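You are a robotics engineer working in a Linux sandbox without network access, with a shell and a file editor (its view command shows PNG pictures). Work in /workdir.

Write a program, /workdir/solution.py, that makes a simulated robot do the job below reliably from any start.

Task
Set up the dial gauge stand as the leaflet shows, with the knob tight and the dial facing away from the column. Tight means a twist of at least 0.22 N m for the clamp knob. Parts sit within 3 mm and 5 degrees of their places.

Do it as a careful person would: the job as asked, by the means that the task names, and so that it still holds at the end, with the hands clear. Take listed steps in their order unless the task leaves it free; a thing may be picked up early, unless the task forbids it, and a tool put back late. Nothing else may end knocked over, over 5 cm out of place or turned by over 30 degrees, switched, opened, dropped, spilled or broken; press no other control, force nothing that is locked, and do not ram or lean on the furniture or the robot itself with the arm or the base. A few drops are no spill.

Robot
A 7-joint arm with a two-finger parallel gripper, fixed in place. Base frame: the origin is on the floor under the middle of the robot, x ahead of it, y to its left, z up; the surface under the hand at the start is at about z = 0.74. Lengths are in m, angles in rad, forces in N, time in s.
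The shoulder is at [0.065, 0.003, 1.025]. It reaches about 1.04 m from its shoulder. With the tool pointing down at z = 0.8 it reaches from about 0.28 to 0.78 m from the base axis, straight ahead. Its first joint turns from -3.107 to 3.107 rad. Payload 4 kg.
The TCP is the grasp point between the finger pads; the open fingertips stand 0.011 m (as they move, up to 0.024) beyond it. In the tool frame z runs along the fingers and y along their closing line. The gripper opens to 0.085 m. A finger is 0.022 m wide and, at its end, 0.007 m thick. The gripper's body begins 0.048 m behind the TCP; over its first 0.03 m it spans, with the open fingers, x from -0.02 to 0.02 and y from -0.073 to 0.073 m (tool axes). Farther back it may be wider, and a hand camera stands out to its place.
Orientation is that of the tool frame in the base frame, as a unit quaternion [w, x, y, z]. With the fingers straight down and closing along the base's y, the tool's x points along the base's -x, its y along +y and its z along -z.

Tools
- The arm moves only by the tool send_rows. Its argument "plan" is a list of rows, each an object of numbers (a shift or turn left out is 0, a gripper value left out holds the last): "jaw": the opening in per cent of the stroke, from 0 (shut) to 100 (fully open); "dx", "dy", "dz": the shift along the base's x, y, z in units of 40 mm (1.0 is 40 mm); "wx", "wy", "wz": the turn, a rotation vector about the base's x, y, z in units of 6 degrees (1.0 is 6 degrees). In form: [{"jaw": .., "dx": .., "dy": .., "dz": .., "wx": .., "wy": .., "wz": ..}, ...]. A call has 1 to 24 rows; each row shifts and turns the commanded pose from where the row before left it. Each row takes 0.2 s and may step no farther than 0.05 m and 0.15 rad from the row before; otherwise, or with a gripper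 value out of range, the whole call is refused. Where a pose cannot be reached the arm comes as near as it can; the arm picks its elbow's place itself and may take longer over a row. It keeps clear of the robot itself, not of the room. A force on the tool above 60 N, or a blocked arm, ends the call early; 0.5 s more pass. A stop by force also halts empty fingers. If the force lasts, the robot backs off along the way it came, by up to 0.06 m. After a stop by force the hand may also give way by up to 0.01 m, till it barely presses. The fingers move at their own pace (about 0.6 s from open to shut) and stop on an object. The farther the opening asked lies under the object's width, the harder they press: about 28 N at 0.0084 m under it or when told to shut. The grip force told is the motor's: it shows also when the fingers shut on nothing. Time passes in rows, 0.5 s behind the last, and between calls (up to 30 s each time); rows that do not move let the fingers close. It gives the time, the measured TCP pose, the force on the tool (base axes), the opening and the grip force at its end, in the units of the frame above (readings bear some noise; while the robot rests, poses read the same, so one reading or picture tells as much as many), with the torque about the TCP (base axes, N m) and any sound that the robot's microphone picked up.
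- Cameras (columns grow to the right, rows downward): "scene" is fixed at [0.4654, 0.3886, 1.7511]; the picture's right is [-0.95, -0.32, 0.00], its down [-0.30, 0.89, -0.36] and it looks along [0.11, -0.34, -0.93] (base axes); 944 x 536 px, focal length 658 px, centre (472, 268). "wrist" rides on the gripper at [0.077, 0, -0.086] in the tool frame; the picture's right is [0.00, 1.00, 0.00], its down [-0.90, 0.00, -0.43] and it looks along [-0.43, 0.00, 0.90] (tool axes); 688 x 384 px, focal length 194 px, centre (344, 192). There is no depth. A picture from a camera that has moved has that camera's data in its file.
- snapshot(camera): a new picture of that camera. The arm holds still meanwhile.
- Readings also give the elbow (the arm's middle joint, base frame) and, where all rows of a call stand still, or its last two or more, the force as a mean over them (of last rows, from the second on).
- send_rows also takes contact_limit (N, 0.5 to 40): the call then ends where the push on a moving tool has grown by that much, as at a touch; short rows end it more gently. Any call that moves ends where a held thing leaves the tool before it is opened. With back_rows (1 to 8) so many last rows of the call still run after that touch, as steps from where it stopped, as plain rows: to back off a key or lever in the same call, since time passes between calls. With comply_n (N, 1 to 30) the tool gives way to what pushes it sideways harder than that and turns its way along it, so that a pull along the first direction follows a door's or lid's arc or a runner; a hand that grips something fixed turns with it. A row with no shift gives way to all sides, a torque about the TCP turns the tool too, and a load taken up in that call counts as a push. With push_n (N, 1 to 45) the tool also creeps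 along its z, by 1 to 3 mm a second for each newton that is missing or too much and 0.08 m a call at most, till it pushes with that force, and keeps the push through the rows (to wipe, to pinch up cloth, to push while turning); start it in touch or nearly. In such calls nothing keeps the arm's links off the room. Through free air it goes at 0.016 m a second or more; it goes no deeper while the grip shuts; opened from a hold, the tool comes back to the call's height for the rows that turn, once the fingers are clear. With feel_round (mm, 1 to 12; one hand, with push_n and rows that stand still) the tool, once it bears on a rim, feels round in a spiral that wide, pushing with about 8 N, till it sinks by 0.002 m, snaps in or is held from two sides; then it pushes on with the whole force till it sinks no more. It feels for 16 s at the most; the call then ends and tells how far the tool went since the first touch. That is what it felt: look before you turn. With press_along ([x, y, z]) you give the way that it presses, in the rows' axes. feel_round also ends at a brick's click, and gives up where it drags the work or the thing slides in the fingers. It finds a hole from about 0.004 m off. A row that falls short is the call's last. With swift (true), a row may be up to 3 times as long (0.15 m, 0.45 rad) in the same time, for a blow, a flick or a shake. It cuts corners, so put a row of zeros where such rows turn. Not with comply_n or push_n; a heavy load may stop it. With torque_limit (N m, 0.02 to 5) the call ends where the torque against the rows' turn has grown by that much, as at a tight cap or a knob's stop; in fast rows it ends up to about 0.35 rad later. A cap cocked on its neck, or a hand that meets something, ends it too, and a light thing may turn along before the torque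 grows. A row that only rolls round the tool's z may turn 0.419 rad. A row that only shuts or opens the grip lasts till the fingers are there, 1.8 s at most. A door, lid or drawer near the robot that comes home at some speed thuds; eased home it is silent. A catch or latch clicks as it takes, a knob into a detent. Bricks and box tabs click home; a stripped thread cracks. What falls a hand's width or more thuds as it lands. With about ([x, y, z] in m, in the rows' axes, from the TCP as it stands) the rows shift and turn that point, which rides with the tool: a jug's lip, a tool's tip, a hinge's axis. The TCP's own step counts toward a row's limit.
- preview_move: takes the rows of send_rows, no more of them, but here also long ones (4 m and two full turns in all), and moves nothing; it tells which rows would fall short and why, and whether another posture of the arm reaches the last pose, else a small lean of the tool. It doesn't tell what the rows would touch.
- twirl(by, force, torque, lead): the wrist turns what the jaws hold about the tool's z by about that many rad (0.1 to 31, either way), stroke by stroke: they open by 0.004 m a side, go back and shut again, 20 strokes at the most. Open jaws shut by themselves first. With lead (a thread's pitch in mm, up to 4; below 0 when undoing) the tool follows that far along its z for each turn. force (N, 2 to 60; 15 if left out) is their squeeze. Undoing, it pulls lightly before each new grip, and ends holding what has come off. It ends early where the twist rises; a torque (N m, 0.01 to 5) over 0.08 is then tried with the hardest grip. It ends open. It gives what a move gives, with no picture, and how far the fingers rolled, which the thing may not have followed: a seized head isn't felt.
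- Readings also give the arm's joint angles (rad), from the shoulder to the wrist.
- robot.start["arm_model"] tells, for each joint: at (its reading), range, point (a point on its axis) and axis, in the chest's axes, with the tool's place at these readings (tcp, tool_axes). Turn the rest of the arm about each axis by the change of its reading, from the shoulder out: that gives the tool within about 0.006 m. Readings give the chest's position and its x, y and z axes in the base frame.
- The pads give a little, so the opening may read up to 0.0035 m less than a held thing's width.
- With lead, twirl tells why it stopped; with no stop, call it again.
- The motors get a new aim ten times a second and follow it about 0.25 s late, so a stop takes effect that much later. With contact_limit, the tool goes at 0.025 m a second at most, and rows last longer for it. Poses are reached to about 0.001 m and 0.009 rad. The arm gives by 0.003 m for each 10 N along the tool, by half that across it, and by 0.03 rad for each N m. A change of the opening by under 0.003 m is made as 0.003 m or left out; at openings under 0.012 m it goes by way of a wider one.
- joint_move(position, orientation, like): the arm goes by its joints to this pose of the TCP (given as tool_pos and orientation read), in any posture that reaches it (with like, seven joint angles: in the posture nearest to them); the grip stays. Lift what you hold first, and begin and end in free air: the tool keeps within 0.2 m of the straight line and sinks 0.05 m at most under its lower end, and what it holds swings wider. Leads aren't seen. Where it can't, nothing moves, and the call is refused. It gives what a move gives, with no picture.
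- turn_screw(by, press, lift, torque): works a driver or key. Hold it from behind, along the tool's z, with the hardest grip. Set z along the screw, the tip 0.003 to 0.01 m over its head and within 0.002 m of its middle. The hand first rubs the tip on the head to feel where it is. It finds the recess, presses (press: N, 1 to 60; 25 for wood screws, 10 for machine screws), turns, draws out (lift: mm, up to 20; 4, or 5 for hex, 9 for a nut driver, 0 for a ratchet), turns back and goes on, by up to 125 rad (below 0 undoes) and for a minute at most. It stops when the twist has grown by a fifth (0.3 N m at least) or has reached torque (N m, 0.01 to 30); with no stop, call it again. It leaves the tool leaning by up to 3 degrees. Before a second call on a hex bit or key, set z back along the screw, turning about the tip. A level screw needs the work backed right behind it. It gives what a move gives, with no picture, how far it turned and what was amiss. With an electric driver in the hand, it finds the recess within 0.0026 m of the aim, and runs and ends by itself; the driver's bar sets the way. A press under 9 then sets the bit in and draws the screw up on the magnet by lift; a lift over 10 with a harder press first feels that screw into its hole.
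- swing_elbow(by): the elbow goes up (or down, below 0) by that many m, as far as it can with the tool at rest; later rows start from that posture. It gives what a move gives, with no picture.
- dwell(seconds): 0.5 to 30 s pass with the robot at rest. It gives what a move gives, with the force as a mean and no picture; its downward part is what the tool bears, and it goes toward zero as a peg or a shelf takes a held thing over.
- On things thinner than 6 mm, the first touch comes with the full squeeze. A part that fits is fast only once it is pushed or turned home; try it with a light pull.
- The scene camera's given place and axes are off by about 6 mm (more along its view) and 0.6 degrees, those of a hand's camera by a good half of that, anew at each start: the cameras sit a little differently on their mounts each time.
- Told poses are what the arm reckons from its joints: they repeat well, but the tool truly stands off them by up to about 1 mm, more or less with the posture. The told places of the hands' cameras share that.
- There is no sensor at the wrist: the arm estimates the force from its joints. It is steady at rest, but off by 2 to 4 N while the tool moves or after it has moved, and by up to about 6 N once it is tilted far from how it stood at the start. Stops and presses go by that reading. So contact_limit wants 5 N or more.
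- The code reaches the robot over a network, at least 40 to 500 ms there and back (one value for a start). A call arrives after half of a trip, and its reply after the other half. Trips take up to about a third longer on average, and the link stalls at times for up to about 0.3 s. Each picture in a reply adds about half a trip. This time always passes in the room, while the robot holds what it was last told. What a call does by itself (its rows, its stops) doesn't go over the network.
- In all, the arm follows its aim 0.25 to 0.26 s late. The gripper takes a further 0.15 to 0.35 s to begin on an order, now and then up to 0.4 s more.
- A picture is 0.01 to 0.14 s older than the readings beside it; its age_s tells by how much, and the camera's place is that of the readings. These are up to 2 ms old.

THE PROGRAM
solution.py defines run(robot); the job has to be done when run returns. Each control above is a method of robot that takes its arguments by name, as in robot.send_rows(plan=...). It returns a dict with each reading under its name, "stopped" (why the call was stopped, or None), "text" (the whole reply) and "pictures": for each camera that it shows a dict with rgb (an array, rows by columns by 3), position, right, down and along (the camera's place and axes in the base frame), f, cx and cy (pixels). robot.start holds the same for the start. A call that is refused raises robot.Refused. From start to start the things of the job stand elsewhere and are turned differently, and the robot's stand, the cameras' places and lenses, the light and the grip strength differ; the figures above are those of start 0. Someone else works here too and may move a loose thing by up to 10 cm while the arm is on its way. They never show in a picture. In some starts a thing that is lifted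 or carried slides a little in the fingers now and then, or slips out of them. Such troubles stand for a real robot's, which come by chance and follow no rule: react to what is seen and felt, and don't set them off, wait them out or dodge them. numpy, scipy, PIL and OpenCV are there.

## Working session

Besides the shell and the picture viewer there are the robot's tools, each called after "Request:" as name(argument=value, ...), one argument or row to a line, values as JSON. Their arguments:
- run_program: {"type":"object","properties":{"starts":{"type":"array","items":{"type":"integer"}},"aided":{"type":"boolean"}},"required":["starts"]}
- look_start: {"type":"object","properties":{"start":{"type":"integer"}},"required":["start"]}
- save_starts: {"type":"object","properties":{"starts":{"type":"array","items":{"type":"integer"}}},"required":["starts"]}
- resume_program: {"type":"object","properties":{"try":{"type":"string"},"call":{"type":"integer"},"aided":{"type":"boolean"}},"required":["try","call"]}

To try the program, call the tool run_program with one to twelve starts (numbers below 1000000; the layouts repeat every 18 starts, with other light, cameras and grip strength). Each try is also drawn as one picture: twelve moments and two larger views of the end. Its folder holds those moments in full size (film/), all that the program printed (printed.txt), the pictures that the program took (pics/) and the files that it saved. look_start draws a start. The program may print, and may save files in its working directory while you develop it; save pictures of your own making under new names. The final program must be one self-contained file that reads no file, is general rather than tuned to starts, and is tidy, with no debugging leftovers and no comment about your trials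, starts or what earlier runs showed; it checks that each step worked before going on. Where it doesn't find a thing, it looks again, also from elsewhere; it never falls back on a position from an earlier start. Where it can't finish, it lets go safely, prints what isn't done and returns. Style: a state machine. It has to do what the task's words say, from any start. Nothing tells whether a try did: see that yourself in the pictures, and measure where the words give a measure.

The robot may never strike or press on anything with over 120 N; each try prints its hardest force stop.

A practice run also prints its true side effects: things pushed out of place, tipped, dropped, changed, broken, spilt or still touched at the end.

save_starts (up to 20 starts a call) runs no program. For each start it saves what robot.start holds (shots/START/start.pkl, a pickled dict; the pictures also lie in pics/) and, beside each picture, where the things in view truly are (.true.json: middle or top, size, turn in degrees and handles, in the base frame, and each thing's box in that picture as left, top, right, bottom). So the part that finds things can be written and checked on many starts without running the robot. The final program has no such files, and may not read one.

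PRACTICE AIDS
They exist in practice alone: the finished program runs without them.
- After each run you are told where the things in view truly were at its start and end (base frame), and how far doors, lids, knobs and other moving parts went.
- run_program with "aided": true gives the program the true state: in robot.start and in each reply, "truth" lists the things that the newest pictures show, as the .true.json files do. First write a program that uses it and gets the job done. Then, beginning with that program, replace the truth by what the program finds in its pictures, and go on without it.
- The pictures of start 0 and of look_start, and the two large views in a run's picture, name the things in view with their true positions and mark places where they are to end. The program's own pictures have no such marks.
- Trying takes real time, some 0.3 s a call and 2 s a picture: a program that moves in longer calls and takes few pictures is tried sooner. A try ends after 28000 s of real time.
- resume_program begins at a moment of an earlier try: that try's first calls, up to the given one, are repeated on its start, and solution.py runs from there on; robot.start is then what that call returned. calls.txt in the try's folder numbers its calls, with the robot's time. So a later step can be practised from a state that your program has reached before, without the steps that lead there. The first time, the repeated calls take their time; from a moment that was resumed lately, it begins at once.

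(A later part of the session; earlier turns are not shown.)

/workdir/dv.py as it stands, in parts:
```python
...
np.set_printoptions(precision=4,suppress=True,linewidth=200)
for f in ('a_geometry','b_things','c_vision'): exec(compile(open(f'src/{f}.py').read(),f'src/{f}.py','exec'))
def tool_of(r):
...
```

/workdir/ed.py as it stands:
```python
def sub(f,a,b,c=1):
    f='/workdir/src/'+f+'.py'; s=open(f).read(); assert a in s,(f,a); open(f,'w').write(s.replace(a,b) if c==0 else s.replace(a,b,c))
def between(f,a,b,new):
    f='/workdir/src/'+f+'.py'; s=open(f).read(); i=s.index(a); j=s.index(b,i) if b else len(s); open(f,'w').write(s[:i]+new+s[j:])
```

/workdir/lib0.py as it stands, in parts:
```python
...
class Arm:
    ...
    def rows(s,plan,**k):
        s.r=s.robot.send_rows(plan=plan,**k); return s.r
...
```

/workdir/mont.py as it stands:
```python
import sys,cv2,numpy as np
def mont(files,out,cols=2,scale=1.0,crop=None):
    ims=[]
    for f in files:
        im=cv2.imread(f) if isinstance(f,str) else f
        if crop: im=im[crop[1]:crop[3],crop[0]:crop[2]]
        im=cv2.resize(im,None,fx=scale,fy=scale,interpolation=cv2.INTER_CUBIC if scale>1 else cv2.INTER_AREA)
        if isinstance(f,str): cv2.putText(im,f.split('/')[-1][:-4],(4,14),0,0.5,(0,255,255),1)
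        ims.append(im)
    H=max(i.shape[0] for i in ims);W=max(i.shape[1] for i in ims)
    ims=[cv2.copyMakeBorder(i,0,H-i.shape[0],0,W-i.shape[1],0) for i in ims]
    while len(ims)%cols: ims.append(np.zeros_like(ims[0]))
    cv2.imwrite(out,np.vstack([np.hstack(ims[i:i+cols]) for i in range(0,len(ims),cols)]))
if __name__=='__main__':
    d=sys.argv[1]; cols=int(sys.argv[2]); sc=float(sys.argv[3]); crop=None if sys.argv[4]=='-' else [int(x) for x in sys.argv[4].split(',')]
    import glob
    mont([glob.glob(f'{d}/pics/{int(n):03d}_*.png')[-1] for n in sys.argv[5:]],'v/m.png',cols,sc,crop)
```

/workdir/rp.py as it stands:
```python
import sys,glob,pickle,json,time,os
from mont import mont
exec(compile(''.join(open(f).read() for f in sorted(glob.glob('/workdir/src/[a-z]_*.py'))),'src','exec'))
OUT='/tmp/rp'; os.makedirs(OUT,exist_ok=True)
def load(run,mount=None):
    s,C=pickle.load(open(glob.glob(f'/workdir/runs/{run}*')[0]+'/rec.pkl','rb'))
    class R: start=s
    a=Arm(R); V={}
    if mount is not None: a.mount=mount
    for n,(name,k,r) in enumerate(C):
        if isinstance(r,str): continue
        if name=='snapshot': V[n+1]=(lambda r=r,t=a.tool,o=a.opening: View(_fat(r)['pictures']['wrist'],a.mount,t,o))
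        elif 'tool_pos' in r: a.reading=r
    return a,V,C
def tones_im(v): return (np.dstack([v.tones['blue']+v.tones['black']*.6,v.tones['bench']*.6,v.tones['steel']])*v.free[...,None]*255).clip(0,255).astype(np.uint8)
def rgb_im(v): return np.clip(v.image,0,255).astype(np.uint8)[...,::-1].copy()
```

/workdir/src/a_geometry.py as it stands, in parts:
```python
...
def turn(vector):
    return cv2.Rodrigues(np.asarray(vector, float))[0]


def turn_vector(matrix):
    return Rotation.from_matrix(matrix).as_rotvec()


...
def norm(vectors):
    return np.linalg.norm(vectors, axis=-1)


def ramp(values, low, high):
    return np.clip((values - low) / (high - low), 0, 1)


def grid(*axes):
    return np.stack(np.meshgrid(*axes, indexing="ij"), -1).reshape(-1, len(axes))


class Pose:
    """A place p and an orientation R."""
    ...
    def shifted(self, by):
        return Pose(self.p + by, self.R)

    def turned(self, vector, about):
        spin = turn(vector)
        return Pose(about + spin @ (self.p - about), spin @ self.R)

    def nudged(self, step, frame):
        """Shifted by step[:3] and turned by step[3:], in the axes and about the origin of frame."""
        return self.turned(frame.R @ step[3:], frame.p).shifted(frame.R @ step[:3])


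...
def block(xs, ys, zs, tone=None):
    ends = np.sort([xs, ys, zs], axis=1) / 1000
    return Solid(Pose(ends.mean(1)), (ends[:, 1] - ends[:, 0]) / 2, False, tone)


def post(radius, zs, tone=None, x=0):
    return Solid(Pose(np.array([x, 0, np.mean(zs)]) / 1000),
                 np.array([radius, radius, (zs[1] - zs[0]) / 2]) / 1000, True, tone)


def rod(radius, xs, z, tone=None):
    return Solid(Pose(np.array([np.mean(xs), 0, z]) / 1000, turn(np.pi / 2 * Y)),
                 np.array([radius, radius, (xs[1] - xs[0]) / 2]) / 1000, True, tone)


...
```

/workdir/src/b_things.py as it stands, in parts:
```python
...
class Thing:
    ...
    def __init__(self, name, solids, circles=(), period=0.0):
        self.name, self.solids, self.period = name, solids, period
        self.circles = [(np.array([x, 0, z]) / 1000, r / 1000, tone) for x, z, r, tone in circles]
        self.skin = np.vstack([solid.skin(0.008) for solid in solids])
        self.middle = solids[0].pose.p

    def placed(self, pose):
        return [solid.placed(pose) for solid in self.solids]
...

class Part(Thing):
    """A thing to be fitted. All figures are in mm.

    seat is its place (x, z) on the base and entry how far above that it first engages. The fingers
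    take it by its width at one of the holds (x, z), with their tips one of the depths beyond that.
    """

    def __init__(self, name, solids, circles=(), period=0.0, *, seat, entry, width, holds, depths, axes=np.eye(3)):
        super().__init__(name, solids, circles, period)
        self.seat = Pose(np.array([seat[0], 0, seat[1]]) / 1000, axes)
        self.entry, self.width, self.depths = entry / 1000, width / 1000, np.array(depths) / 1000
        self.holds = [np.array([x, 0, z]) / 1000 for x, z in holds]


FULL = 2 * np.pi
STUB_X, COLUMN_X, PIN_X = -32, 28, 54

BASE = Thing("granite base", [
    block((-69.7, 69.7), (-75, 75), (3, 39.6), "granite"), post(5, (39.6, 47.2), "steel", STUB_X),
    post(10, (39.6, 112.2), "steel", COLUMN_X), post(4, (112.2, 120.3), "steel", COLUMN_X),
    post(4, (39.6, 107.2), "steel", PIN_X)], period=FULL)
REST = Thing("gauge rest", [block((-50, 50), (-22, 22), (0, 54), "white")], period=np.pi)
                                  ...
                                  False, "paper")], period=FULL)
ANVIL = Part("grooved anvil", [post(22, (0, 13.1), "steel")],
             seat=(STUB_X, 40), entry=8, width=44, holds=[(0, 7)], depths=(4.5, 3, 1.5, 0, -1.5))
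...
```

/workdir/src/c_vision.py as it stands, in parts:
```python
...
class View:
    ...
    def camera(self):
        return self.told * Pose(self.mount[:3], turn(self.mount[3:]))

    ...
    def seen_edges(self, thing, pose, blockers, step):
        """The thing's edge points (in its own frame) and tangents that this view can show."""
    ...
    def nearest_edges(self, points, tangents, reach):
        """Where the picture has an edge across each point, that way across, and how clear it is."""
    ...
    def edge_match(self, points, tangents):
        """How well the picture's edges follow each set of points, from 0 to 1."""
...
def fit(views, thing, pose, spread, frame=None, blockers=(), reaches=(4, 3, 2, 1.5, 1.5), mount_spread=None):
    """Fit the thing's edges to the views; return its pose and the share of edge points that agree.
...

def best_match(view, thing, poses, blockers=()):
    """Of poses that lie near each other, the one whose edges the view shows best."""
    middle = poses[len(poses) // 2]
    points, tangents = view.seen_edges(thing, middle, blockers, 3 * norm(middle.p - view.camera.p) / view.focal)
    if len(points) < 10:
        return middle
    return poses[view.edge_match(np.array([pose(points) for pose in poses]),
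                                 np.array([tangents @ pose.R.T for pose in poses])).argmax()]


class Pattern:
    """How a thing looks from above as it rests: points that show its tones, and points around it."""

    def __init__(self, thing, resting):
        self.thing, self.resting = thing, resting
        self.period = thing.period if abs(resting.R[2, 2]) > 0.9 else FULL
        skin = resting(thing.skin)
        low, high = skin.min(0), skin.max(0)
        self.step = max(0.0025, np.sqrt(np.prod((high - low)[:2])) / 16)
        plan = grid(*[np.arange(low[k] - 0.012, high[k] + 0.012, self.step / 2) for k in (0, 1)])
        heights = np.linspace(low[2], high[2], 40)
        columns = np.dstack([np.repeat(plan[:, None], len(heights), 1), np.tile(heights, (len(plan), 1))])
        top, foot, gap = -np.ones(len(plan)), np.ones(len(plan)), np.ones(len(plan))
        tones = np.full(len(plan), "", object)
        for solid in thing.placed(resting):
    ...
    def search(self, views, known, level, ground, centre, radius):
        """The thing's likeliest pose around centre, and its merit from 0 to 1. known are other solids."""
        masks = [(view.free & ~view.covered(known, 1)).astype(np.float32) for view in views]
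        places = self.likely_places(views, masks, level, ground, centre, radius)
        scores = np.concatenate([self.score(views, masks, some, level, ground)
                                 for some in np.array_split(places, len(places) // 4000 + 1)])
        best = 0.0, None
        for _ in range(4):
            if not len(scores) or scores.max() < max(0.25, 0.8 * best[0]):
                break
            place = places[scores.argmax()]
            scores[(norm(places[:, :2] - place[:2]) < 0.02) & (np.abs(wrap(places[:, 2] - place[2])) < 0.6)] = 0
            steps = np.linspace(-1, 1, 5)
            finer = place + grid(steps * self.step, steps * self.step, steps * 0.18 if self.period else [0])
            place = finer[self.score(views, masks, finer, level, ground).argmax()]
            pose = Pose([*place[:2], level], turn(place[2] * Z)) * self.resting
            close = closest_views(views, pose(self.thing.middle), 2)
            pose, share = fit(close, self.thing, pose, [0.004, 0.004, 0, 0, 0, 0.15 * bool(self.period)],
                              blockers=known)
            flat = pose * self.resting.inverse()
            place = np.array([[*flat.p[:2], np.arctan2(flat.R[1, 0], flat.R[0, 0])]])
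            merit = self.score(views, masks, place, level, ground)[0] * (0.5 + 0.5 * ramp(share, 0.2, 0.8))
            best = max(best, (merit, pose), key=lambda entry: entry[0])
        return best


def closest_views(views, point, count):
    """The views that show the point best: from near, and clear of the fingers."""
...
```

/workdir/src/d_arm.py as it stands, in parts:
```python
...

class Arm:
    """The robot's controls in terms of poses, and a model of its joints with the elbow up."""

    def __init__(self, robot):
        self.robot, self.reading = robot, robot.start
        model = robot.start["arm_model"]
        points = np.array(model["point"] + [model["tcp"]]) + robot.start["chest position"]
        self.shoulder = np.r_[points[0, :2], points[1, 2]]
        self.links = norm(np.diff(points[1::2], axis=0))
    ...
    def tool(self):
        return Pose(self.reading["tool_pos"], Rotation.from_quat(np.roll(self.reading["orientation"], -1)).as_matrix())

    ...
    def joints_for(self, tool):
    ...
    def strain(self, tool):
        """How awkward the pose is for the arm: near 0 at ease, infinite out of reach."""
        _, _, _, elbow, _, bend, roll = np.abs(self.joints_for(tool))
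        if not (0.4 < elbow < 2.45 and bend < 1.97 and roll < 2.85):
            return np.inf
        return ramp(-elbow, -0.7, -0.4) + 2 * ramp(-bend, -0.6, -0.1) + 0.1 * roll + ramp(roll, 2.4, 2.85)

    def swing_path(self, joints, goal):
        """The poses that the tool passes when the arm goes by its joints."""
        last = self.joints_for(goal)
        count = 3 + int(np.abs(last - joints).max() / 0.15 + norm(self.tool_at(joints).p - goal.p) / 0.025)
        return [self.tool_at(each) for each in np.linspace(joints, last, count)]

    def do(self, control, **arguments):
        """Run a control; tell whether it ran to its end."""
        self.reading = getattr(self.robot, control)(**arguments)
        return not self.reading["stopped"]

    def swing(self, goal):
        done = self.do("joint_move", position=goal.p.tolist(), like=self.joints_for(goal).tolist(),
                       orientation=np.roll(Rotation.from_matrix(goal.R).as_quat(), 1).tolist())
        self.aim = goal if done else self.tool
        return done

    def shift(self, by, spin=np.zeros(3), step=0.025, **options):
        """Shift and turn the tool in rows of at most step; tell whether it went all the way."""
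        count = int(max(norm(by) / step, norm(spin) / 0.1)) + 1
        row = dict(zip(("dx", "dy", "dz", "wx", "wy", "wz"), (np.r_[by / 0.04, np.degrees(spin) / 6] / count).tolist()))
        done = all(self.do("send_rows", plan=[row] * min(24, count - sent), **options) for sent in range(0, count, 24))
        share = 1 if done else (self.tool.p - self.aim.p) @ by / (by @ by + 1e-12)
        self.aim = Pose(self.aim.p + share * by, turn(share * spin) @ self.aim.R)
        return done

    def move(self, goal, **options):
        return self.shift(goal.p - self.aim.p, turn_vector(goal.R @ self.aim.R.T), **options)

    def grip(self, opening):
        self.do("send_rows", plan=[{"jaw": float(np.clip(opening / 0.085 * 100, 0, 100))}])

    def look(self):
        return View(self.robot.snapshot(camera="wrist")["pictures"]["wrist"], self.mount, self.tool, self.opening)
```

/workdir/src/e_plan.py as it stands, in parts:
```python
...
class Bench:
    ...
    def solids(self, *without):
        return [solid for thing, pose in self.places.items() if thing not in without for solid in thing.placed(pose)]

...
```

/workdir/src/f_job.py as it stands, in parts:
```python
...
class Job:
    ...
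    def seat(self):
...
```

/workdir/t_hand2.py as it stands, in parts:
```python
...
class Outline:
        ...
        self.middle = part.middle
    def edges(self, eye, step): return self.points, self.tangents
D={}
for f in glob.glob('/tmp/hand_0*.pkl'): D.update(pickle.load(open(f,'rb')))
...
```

View /workdir/v/m.png

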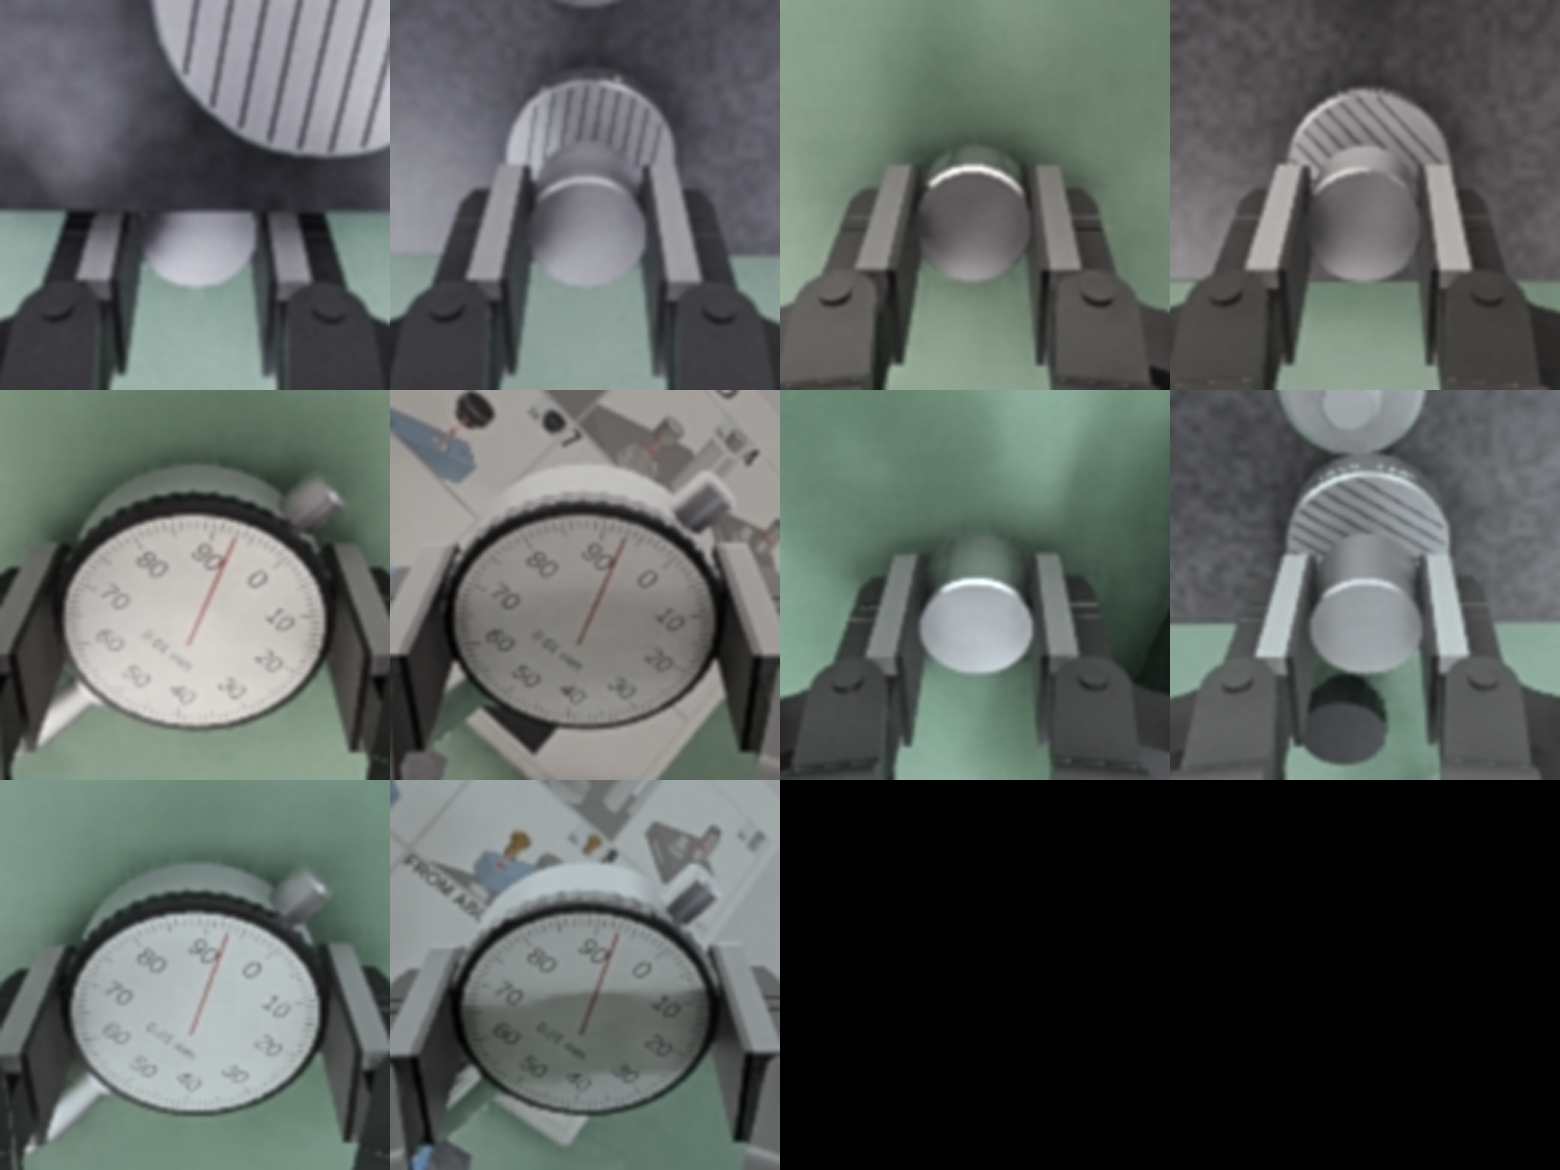

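```bash
cd /workdir && cp -r src src_v1 && cat > /tmp/e1.py <<'E'
exec(open('/workdir/ed.py').read())
# ---- things
between('b_things','class Part(Thing):','FULL = ','''class Part(Thing):
    """A thing to be fitted. Figures are in mm and degrees.

    seat is its place (x, z) on its host, and entry how far above that it first engages. The fingers
    take it by its width at one of the holds (x, z), with their tips one of the depths beyond that.
    tumbles are the turns into the other ways it can lie, and a reversible part fits either way up.
    """

    def __init__(self, name, solids, circles=(), period=0.0, *, host, seat, entry, width, holds, depths,
                 tumbles, reversible=False, axes=np.eye(3)):
        super().__init__(name, solids, circles, period)
        self.host, self.seat = host, Pose(np.array([seat[0], 0, seat[1]]) / 1000, axes)
        self.entry, self.width, self.depths = entry / 1000, width / 1000, np.array(depths) / 1000
        self.holds = [np.array([x, 0, z]) / 1000 for x, z in holds]
        self.aliases = [Pose()] + [Pose().turned(np.pi * X, self.middle)] * reversible
        for tumble in tumbles:
            tumbled = Pose().turned(np.radians(tumble), self.middle)
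            self.restings.append(tumbled.shifted(-tumbled(self.skin)[:, 2].min() * Z))


''')
sub('b_things','''        self.middle = solids[0].pose.p
''','''        self.middle = solids[0].pose.p
        self.restings = [Pose()]
''')
sub('b_things','''    def edges(self, eye, step):
        """The points on edges''','''    def shows_yaw(self, pose):
        return bool(self.period) or abs(pose.R[2, 2]) < 0.9

    def edges(self, eye, step):
        """The points on edges''')
between('b_things','ANVIL = Part','PARTS = ','''ANVIL = Part("grooved anvil", [post(22, (0, 13.1), "steel")], [(0, 0, 5.3, "hole")],
             host=BASE, seat=(STUB_X, 40), entry=8, width=44, holds=[(0, 7)], depths=(4.5, 3, 1.5, 0, -1.5),
             tumbles=[])
CYLINDER = Part("setting cylinder", [post(12.5, (0, 19.6), "steel")],
                host=BASE, seat=(STUB_X, 54), entry=0, width=25, holds=[(0, 10), (0, 14)], depths=(6.5, 4, 2, 0),
                tumbles=[90 * Y], reversible=True)
SLEEVE = Part("height sleeve", [post(16, (0, 51.8), "steel")], [(0, z, 10.4, "hole") for z in (0, 51.8)],
              host=BASE, seat=(COLUMN_X, 40), entry=73, width=32, holds=[(0, 36), (0, 26)], depths=(12, 8, 4),
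              tumbles=[90 * Y], reversible=True)
BRACKET = Part("gauge bracket", [block((-76, 38), (-18, 18), (0, 21.6), "blue")],
               [(x, z, r, "hole") for x, r in ((0, 10.3), (26, 4.2), (-60, 7.1)) for z in (0, 21.6)], FULL,
               host=BASE, seat=(COLUMN_X, 92), entry=21, width=36, holds=[(x, 11) for x in (-8, -20, 8, -35, -50)],
               depths=(7.5, 5, 2.5), tumbles=[], reversible=True)
KNOB = Part("clamp knob", [post(17.3, (9, 21.8), "black"), post(11.5, (0, 9), "black")],
            host=BASE, seat=(COLUMN_X, 114), entry=7, width=36, holds=[(0, 15.5)], depths=(9, 6, 3),
            tumbles=[57 * Y, 90 * Y, 180 * Y])
BUSH = Part("flanged bush", [post(11, (20, 27.8), "brass"), post(7, (0, 20), "brass")], [(0, 27.8, 4.5, "hole")],
            host=BRACKET, seat=(-60, 2), entry=20, width=22, holds=[(0, 24)], depths=(2, 0.5, -1),
            tumbles=[78.7 * Y, 180 * Y])
GAUGE = Part("dial gauge", [
    post(27.6, (0, 19.7), "white"), rod(4, (20, 55.5), 9.5, "rod"), rod(1.5, (55.5, 80), 9.5, "rod"),
    rod(4, (-37, -20), 9.5, "rod"), rod(6, (20, 32), 9.5, "rod")], [(0, 19.7, 25.4, "white")], FULL,
    host=BRACKET, seat=(-50.5, 62), entry=48, width=55.4, holds=[(0, 10)], depths=(7, 5, 3, 1),
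    tumbles=[], axes=np.array([-Z, -Y, -X]).T)
''')
# ---- vision
between('c_vision','def best_match','class Pattern','''def best_match(views, thing, pose, steps, frame, blockers=()):
    """The pose, nudged by that one of the steps with which the views show its edges best."""
    poses = [pose.nudged(step, frame) for step in steps]
    merits = -1e-3 * norm(steps)
    for view in views:
        points, tangents = view.seen_edges(thing, pose, blockers, 3 * norm(pose.p - view.camera.p) / view.focal)
        if len(points):
            merits += len(points) * view.edge_match(np.array([each(points) for each in poses]),
                                                    np.array([tangents @ each.R.T for each in poses]))
    return poses[merits.argmax()]


def follow(views, thing, pose, blockers, reach=0.004):
    """Fit a resting thing that lies within reach of this pose; return its pose and the share as fit does."""
    frame = Pose(pose(thing.middle))
    views = closest_views(views, frame.p, 2)
    shifts = np.arange(-reach, reach + 1e-6, 0.001)
    yaws = np.linspace(-0.15, 0.15, 11) if thing.shows_yaw(pose) else [0]
    pose = best_match(views, thing, pose, grid(shifts, shifts, [0], [0], [0], yaws), frame, blockers)
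    return fit(views, thing, pose, [0.002, 0.002, 0, 0, 0, 0.2 * max(yaws)], blockers=blockers,
               reaches=(2.5, 2, 1.5, 1.5))


class Outline:
    """The edges of a part just where one view shows them: a model by which small slides can be told."""

    def __init__(self, view, part, pose, blockers):
        points, tangents = view.seen_edges(part, pose, blockers, 2 * norm(pose.p - view.camera.p) / view.focal)
        if len(points):
            found, _, clear = view.nearest_edges(pose(points), tangents @ pose.R.T, 2)
            local = view.camera.local(pose(points))
            local[:, :2] = (found - view.centre) / view.focal * local[:, 2:]
            points, tangents = pose.local(view.camera(local))[clear > 0.5], tangents[clear > 0.5]
        self.points, self.tangents = points, tangents

    def edges(self, eye, step):
        return self.points, self.tangents


''')
sub('c_vision','''            close = closest_views(views, pose(self.thing.middle), 2)
            pose, share = fit(close, self.thing, pose, [0.004, 0.004, 0, 0, 0, 0.15 * bool(self.period)],
                              blockers=known)
''','''            pose, share = follow(views, self.thing, pose, known)
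''')
sub('c_vision','''        self.period = thing.period if abs(resting.R[2, 2]) > 0.9 else FULL
''','''        self.period = thing.period or FULL * thing.shows_yaw(resting)
''')
# ---- arm
sub('d_arm','0.4 < elbow','0.25 < elbow')
sub('d_arm','ramp(-elbow, -0.7, -0.4)','1.5 * ramp(-elbow, -0.7, -0.25)')
between('d_arm','    def swing(self, goal):','    def move(self','''    def swing(self, goal):
        """Go to goal by the joints or, where the robot refuses that, along the same path in rows."""
        try:
            done = self.do("joint_move", position=goal.p.tolist(), like=self.joints_for(goal).tolist(),
                           orientation=np.roll(Rotation.from_matrix(goal.R).as_quat(), 1).tolist())
        except self.robot.Refused:
            path = [self.aim] + self.swing_path(np.array(self.reading["joint angles"]), goal)[1:]
            done = self.send([row for a, b in itertools.pairwise(path)
                              for row in rows_for(b.p - a.p, turn_vector(b.R @ a.R.T), 0.03)])
        self.aim = goal if done else self.tool
        return done and norm(self.tool.p - goal.p) < 0.01

    def send(self, rows, **options):
        return all(self.do("send_rows", plan=rows[sent:sent + 24], **options) for sent in range(0, len(rows), 24))

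    def shift(self, by, spin=np.zeros(3), step=0.025, **options):
        """Shift and turn the tool in rows of at most step; tell whether it went all the way."""
        done = self.send(rows_for(by, spin, step), **options)
        share = 1 if done else (self.tool.p - self.aim.p) @ by / (by @ by + 1e-12)
        self.aim = Pose(self.aim.p + share * by, turn(share * spin) @ self.aim.R)
        if "measured one" in (self.reading["stopped"] or "") or norm(self.aim.p - self.tool.p) > 0.008:
            self.aim = self.tool
        return done

''')
sub('d_arm','class Arm:','''def rows_for(shift, spin, step):
    count = int(max(norm(shift) / step, norm(spin) / 0.12)) + 1
    values = np.r_[shift / 0.04, np.degrees(spin) / 6] / count
    return [dict(zip(("dx", "dy", "dz", "wx", "wy", "wz"), values.tolist()))] * count


class Arm:''')
E
python /tmp/e1.py; grep -h "stopped in\|left the tool\|blocked" runs/01*/log.txt | sed 's/.* t [0-9.]* //; s/row [0-9]*/row N/' | sort | uniq -c; grep -h "^[0-9]* \['" runs/013_start10/log.txt | cut -c1-600
```

```text
      1 115 [chest axes: [[1.0, 0.0, 0.0], [0.0, 1.0, 0.0], [0.0, 0.0, 1.0]] stopped in row N: it sank and bears again, or is held from two sides; the commanded pose is now the measured one]
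      1 116 [chest axes: [[1.0, 0.0, 0.0], [0.0, 1.0, 0.0], [0.0, 0.0, 1.0]] stopped in row N: it sank and bears again, or is held from two sides; the commanded pose is now the measured one]
      2 stopped in row N: it sank and bears again, or is held from two sides; the commanded pose is now the measured one
     29 stopped in row N: the force on the tool changed by as much as was asked; the commanded pose now lies on the row's line, as far along as the tool got
      7 stopped in row N: the held thing left the tool; the commanded pose is now the measured one
      4 the held thing left the tool; the commanded pose is now the measured one
```

```bash
cd /workdir && grep -h -A1 "twirl" runs/013_start10/log.txt | cut -c1-900; grep -n "twirl" -B3 runs/013_start10/log.txt | head -8 | cut -c1-250; python - <<'E'
exec(open('rp.py').read())
a,V,C=load('013_start10')
for n,(name,k,r) in enumerate(C):
    if name=='twirl': print(n,{x:r[x] for x in r if x not in('text','pictures','chest axes','chest position','elbow')}); print(r['text'][-420:])
E
grep -h "left the tool" -B4 runs/013_start[28]/log.txt runs/01[0-2]*/log.txt | grep -v "STATE\|held 0\|grasped" | cut -c1-150
```

```text
235   . twirl  {'by': 12, 'force': 20, 'torque': 0.3, 'lead': 1.25} [0.7136 -0.0104 0.8901] F [1.1 1.6 -0.1] w 0.052 0.1 t 470.5 
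235 [fingers rolled: 12.008 strokes: 5] [-0.09 0.09 0.05] [0.141 0.995 0.478 0.803 -0.405 1.424 -2.344]
236   . twirl  {'by': 12, 'force': 20, 'torque': 0.3, 'lead': 1.25} [0.7117 -0.0101 0.8885] F [2.6 2.1 1.9] w 0.052 0 t 529.6 
236 [fingers rolled: 12.008 strokes: 5] [-0.24 0.34 0.02] [0.106 0.976 0.365 0.824 -0.312 1.391 -1.824]
237   . twirl  {'by': 12, 'force': 20, 'torque': 0.3, 'lead': 1.25} [0.713 -0.0103 0.8883] F [0.2 0.6 -0.8] w 0.0525 0 t 586.7 the twist at the wrist rose to the torque asked for
237 [fingers rolled: 9.355 strokes: 5 stopped: the twist at the wrist rose to the torque asked for] [-0.13 0.01 0.03] [0.03 0.976 0.154 0.799 -0.14 1.386 -0.812]
314-233   . send_rows 6x[0 0 0] {'push_n': 12, 'feel_round': 3, 'press_along': [0, 0, -1]} [0.713 -0.0102 0.8917] F [4.3 -8.7 9.6] w 0.0352 38.9 t 420.6 
315-233 [chest position: [-0.0, -0.0004, 1.0248] chest axes: [[1.0, 0.0, 0.0001], [0.0, 1.0, 0.0002], [-0.0001, -0.0002, 1.0]]]
316-234 STATE TIGHTEN clamp knob
317:235   . twirl  {'by': 12, 'force': 20, 'torque': 0.3, 'lead': 1.25} [0.7136 -0.0104 0.8901] F [1.1 1.6 -0.1] w 0.052 0.1 t 470.5 
318-235 [fingers rolled: 12.008 strokes: 5] [-0.09 0.09 0.05] [0.141 0.995 0.478 0.803 -0.405 1.424 -2.344]
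319:236   . twirl  {'by': 12, 'force': 20, 'torque': 0.3, 'lead': 1.25} [0.7117 -0.0101 0.8885] F [2.6 2.1 1.9] w 0.052 0 t 529.6 
320-236 [fingers rolled: 12.008 strokes: 5] [-0.24 0.34 0.02] [0.106 0.976 0.365 0.824 -0.312 1.391 -1.824]
321:237   . twirl  {'by': 12, 'force': 20, 'torque': 0.3, 'lead': 1.25} [0.713 -0.0103 0.8883] F [0.2 0.6 -0.8] w 0.0525 0 t 586.7 the twist at the wrist rose to the torque asked for
234 {'stopped': None, 'clock': 470.5, 'tool_pos': [0.7136, -0.0104, 0.8901], 'orientation': [-0.004, -0.293, 0.956, 0.004], 'force': [1.1, 1.6, -0.1], 'mean force': [1.17, 1.56, -0.04], 'moment': [-0.09, 0.09, 0.05], 'width': 0.052, 'finger_force': 0.1, 'joint angles': [0.141, 0.995, 0.478, 0.803, -0.405, 1.424, -2.344], 'fingers rolled': 12.008, 'strokes': 5, 'truth': [{'name': 'grooved anvil', 'centre': [0.653, -0.01, 0.787], 'size': [0.044, 0.044, 0.014], 'yaw': -137.0, 'tilt': 0, 'foot_top_z': [0.78, 0.794]}, {'name': 'setting cylinder', 'centre': [0.653, -0.009, 0.804], 'size': [0.025, 0.025, 0.02], 'yaw': 37.0, 'tilt': 0, 'foot_top_z': [0.794, 0.814]}, {'name': 'height sleeve', 'centre': [0.714, -0.01, 0.806], 'size': [0.032, 0.032, 0.052], 'yaw': 45.0, 'tilt': 0, 'foot_top_z': [0.78, 0.832]}, {'name': 'gauge bracket', 'centre': [0.694, -0.01, 0.843], 'size': [0.036, 0.114, 0.022], 'yaw': -90.0, 'tilt': 2, 'foot_top_z': [0.83, 0.855]}, {'name': 'flanged bush', 'centre': [0.749, -0.204, 0.796], 'size': [0.022, 0.022, 0.028], 'yaw': -83.0, 'tilt': 0, 'foot_top_z': [0.782, 0.81]}, {'name': 'dial gauge', 'centre': [0.556, -0.202, 0.75], 'size': [0.056, 0.02, 0.117], 'yaw': 124.0, 'tilt': 90, 'foot_top_z': [0.74, 0.76]}, {'name': 'clamp knob', 'centre': [0.713, -0.01, 0.869], 'size': [0.036, 0.036, 0.022], 'yaw': -22.0, 'tilt': 0, 'foot_top_z': [0.858, 0.88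]}, {'name': 'granite stand base', 'centre': [0.685, -0.01, 0.8], 'size': [0.15, 0.14, 0.121], 'yaw': -90.0, 'tilt': 0, 'foot_top_z': [0.74, 0.861]}, {'name': 'gauge stand leaflet', 'centre': [0.923, -0.04, 0.873], 'size': [0.42, 0.193, 0.265], 'yaw': -98.0, 'tilt': 0, 'foot_top_z': [0.74, 1.005]}, {'name': 'gauge rest', 'centre': [0.753, -0.234, 0.767], 'size': [0.1, 0.044, 0.054], 'yaw': -83.0, 'tilt': 0, 'foot_top_z': [0.74, 0.794]}]}
0.7136, -0.0104, 0.8901]
orientation: [-0.004, -0.293, 0.956, 0.004]
force: [1.1, 1.6, -0.1]
mean force: [1.17, 1.56, -0.04]
moment: [-0.09, 0.09, 0.05]
width: 0.052
finger_force: 0.1
joint angles: [0.141, 0.995, 0.478, 0.803, -0.405, 1.424, -2.344]
elbow: [0.4118, 0.0439, 1.252]
chest position: [0.0001, -0.0002, 1.0248]
chest axes: [[1.0, 0.0, 0.0], [0.0, 1.0, 0.0], [0.0, 0.0, 1.0]]
fingers rolled: 12.008
strokes: 5
235 {'stopped': None, 'clock': 529.6, 'tool_pos': [0.7117, -0.0101, 0.8885], 'orientation': [0.0, -0.545, 0.839, 0.005], 'force': [2.6, 2.1, 1.9], 'mean force': [3.41, 1.46, 1.36], 'moment': [-0.24, 0.34, 0.02], 'width': 0.052, 'finger_force': 0.0, 'joint angles': [0.106, 0.976, 0.365, 0.824, -0.312, 1.391, -1.824], 'fingers rolled': 12.008, 'strokes': 5, 'truth': [{'name': 'grooved anvil', 'centre': [0.653, -0.01, 0.787], 'size': [0.044, 0.044, 0.014], 'yaw': -137.0, 'tilt': 0, 'foot_top_z': [0.78, 0.794]}, {'name': 'setting cylinder', 'centre': [0.653, -0.009, 0.804], 'size': [0.025, 0.025, 0.02], 'yaw': 37.0, 'tilt': 0, 'foot_top_z': [0.794, 0.814]}, {'name': 'height sleeve', 'centre': [0.714, -0.01, 0.806], 'size': [0.032, 0.032, 0.052], 'yaw': 45.0, 'tilt': 0, 'foot_top_z': [0.78, 0.832]}, {'name': 'gauge bracket', 'centre': [0.694, -0.01, 0.843], 'size': [0.036, 0.114, 0.022], 'yaw': -90.0, 'tilt': 2, 'foot_top_z': [0.83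, 0.855]}, {'name': 'flanged bush', 'centre': [0.749, -0.204, 0.796], 'size': [0.022, 0.022, 0.028], 'yaw': -83.0, 'tilt': 0, 'foot_top_z': [0.782, 0.81]}, {'name': 'dial gauge', 'centre': [0.556, -0.202, 0.75], 'size': [0.056, 0.02, 0.117], 'yaw': 124.0, 'tilt': 90, 'foot_top_z': [0.74, 0.76]}, {'name': 'clamp knob', 'centre': [0.713, -0.01, 0.867], 'size': [0.036, 0.036, 0.022], 'yaw': 9.0, 'tilt': 0, 'foot_top_z': [0.856, 0.878]}, {'name': 'granite stand base', 'centre': [0.685, -0.01, 0.8], 'size': [0.15, 0.14, 0.121], 'yaw': -90.0, 'tilt': 0, 'foot_top_z': [0.74, 0.861]}, {'name': 'gauge stand leaflet', 'centre': [0.923, -0.04, 0.873], 'size': [0.42, 0.193, 0.265], 'yaw': -98.0, 'tilt': 0, 'foot_top_z': [0.74, 1.005]}, {'name': 'gauge rest', 'centre': [0.753, -0.234, 0.767], 'size': [0.1, 0.044, 0.054], 'yaw': -83.0, 'tilt': 0, 'foot_top_z': [0.74, 0.794]}]}
pos: [0.7117, -0.0101, 0.8885]
orientation: [0.0, -0.545, 0.839, 0.005]
force: [2.6, 2.1, 1.9]
mean force: [3.41, 1.46, 1.36]
moment: [-0.24, 0.34, 0.02]
width: 0.052
finger_force: 0.0
joint angles: [0.106, 0.976, 0.365, 0.824, -0.312, 1.391, -1.824]
elbow: [0.408, 0.031, 1.2591]
chest position: [0.0001, -0.0002, 1.0248]
chest axes: [[1.0, 0.0, 0.0], [0.0, 1.0, 0.0], [0.0, 0.0, 1.0]]
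fingers rolled: 12.008
strokes: 5
236 {'stopped': 'the twist at the wrist rose to the torque asked for', 'clock': 586.7, 'tool_pos': [0.713, -0.0103, 0.8883], 'orientation': [-0.002, 0.901, -0.433, -0.007], 'force': [0.2, 0.6, -0.8], 'mean force': [0.32, 0.7, -0.66], 'moment': [-0.13, 0.01, 0.03], 'width': 0.0525, 'finger_force': 0.0, 'joint angles': [0.03, 0.976, 0.154, 0.799, -0.14, 1.386, -0.812], 'fingers rolled': 9.355, 'strokes': 5, 'truth': [{'name': 'grooved anvil', 'centre': [0.653, -0.01, 0.787], 'size': [0.044, 0.044, 0.014], 'yaw': -137.0, 'tilt': 0, 'foot_top_z': [0.78, 0.794]}, {'name': 'setting cylinder', 'centre': [0.653, -0.009, 0.804], 'size': [0.025, 0.025, 0.02], 'yaw': 37.0, 'tilt': 0, 'foot_top_z': [0.794, 0.814]}, {'name': 'height sleeve', 'centre': [0.714, -0.01, 0.806], 'size': [0.032, 0.032, 0.052], 'yaw': 45.0, 'tilt': 0, 'foot_top_z': [0.78, 0.832]}, {'name': 'gauge bracket', 'centre': [0.694, -0.01, 0.843], 'size': [0.036, 0.114, 0.022], 'yaw': -90.0, 'tilt': 0, 'foot_top_z': [0.832, 0.854]}, {'name': 'flanged bush', 'centre': [0.749, -0.204, 0.796], 'size': [0.022, 0.022, 0.028], 'yaw': -83.0, 'tilt': 0, 'foot_top_z': [0.782, 0.81]}, {'name': 'dial gauge', 'centre': [0.556, -0.202, 0.75], 'size': [0.056, 0.02, 0.117], 'yaw': 124.0, 'tilt': 90, 'foot_top_z': [0.74, 0.76]}, {'name': 'clamp knob', 'centre': [0.713, -0.01, 0.865], 'size': [0.036, 0.036, 0.022], 'yaw': -168.0, 'tilt': 0, 'foot_top_z': [0.854, 0.876]}, {'name': 'granite stand base', 'centre': [0.685, -0.01, 0.8], 'size': [0.15, 0.14, 0.121], 'yaw': -90.0, 'tilt': 0, 'foot_top_z': [0.74, 0.861]}, {'name': 'gauge stand leaflet', 'centre': [0.923, -0.04, 0.873], 'size': [0.42, 0.193, 0.265], 'yaw': -98.0, 'tilt': 0, 'foot_top_z': [0.74, 1.005]}, {'name': 'gauge rest', 'centre': [0.753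, -0.234, 0.767], 'size': [0.1, 0.044, 0.054], 'yaw': -83.0, 'tilt': 0, 'foot_top_z': [0.74, 0.794]}]}
33, -0.007]
force: [0.2, 0.6, -0.8]
mean force: [0.32, 0.7, -0.66]
moment: [-0.13, 0.01, 0.03]
width: 0.0525
finger_force: 0.0
joint angles: [0.03, 0.976, 0.154, 0.799, -0.14, 1.386, -0.812]
elbow: [0.4091, 0.0052, 1.26]
chest position: [0.0001, -0.0002, 1.0248]
chest axes: [[1.0, 0.0, 0.0], [0.0, 1.0, 0.0], [0.0, 0.0, 1.0]]
fingers rolled: 9.355
strokes: 5
stopped: the twist at the wrist rose to the torque asked for
321   . send_rows 4x[ 0.   0.  25.9]  [0.7586 -0.2736 0.7908] F [0.3 -1.1 -2.3] w 0.0556 27.9 t 898.1 
322   . send_rows 3x[ 0.  0. 70.]  [0.7589 -0.2739 0.8604] F [-0.3 0 2.2] w 0 21.2 t 900.9 stopped in row 3: the held thing left the tool; the command
--
961   . send_rows 4x[ 0.   0.  28.3]  [0.4531 0.2703 0.7964] F [-0.3 0.6 -0.8] w 0.036 33.1 t 2836 
962   . send_rows 3x[ 0.  0. 70.]  [0.4535 0.2707 0.8661] F [1.5 -0.3 1.9] w 0.0256 0.1 t 2838 stopped in row 3: the held thing left the tool; the com
--
76   . send_rows 4x[ 0.  0. 27.]  [0.5328 0.0805 0.7941] F [-0.4 0.3 0.1] w 0.0248 40.9 t 142.8 
77   . send_rows 3x[ 0.  0. 70.]  [0.5325 0.0803 0.8643] F [1.5 0.3 -0.8] w 0.0248 40.7 t 144.4 
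78   . joint_move   [0.6183 0.0549 0.8608] F [1.4 -1.2 1] w 0 33.1 t 146.1 the held thing left the tool; the commanded pose is now the measured one
--
76   . send_rows 4x[ 0.  0. 27.]  [0.5328 0.0805 0.7941] F [-0.4 0.3 0.1] w 0.0248 40.9 t 142.8 
77   . send_rows 3x[ 0.  0. 70.]  [0.5325 0.0803 0.8643] F [1.5 0.3 -0.8] w 0.0248 40.7 t 144.4 
78   . joint_move   [0.6183 0.0549 0.8608] F [1.4 -1.2 1] w 0 33.1 t 146.1 the held thing left the tool; the commanded pose is now the measured one
--
102   . send_rows 4x[ 0.   0.  25.9]  [0.5986 0.0638 0.7956] F [-0.4 -0.3 0.1] w 0.0245 40 t 204.3 
103   . send_rows 3x[ 0.  0. 70.]  [0.5977 0.0632 0.8657] F [0.8 0.9 1.4] w 0 32.9 t 205.8 stopped in row 3: the held thing left the tool; the command
--
76   . send_rows 4x[ 0.  0. 27.]  [0.5328 0.0805 0.7941] F [-0.4 0.3 0.1] w 0.0248 40.9 t 142.8 
77   . send_rows 3x[ 0.  0. 70.]  [0.5325 0.0803 0.8643] F [1.5 0.3 -0.8] w 0.0248 40.7 t 144.4 
78   . joint_move   [0.6183 0.0549 0.8608] F [1.4 -1.2 1] w 0 33.1 t 146.1 the held thing left the tool; the commanded pose is now the measured one
--
102   . send_rows 4x[ 0.   0.  25.9]  [0.5986 0.0638 0.7956] F [-0.4 -0.3 0.1] w 0.0245 40 t 204.3 
103   . send_rows 3x[ 0.  0. 70.]  [0.5977 0.0632 0.8657] F [0.8 0.9 1.4] w 0 32.9 t 205.8 stopped in row 3: the held thing left the tool; the command
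```

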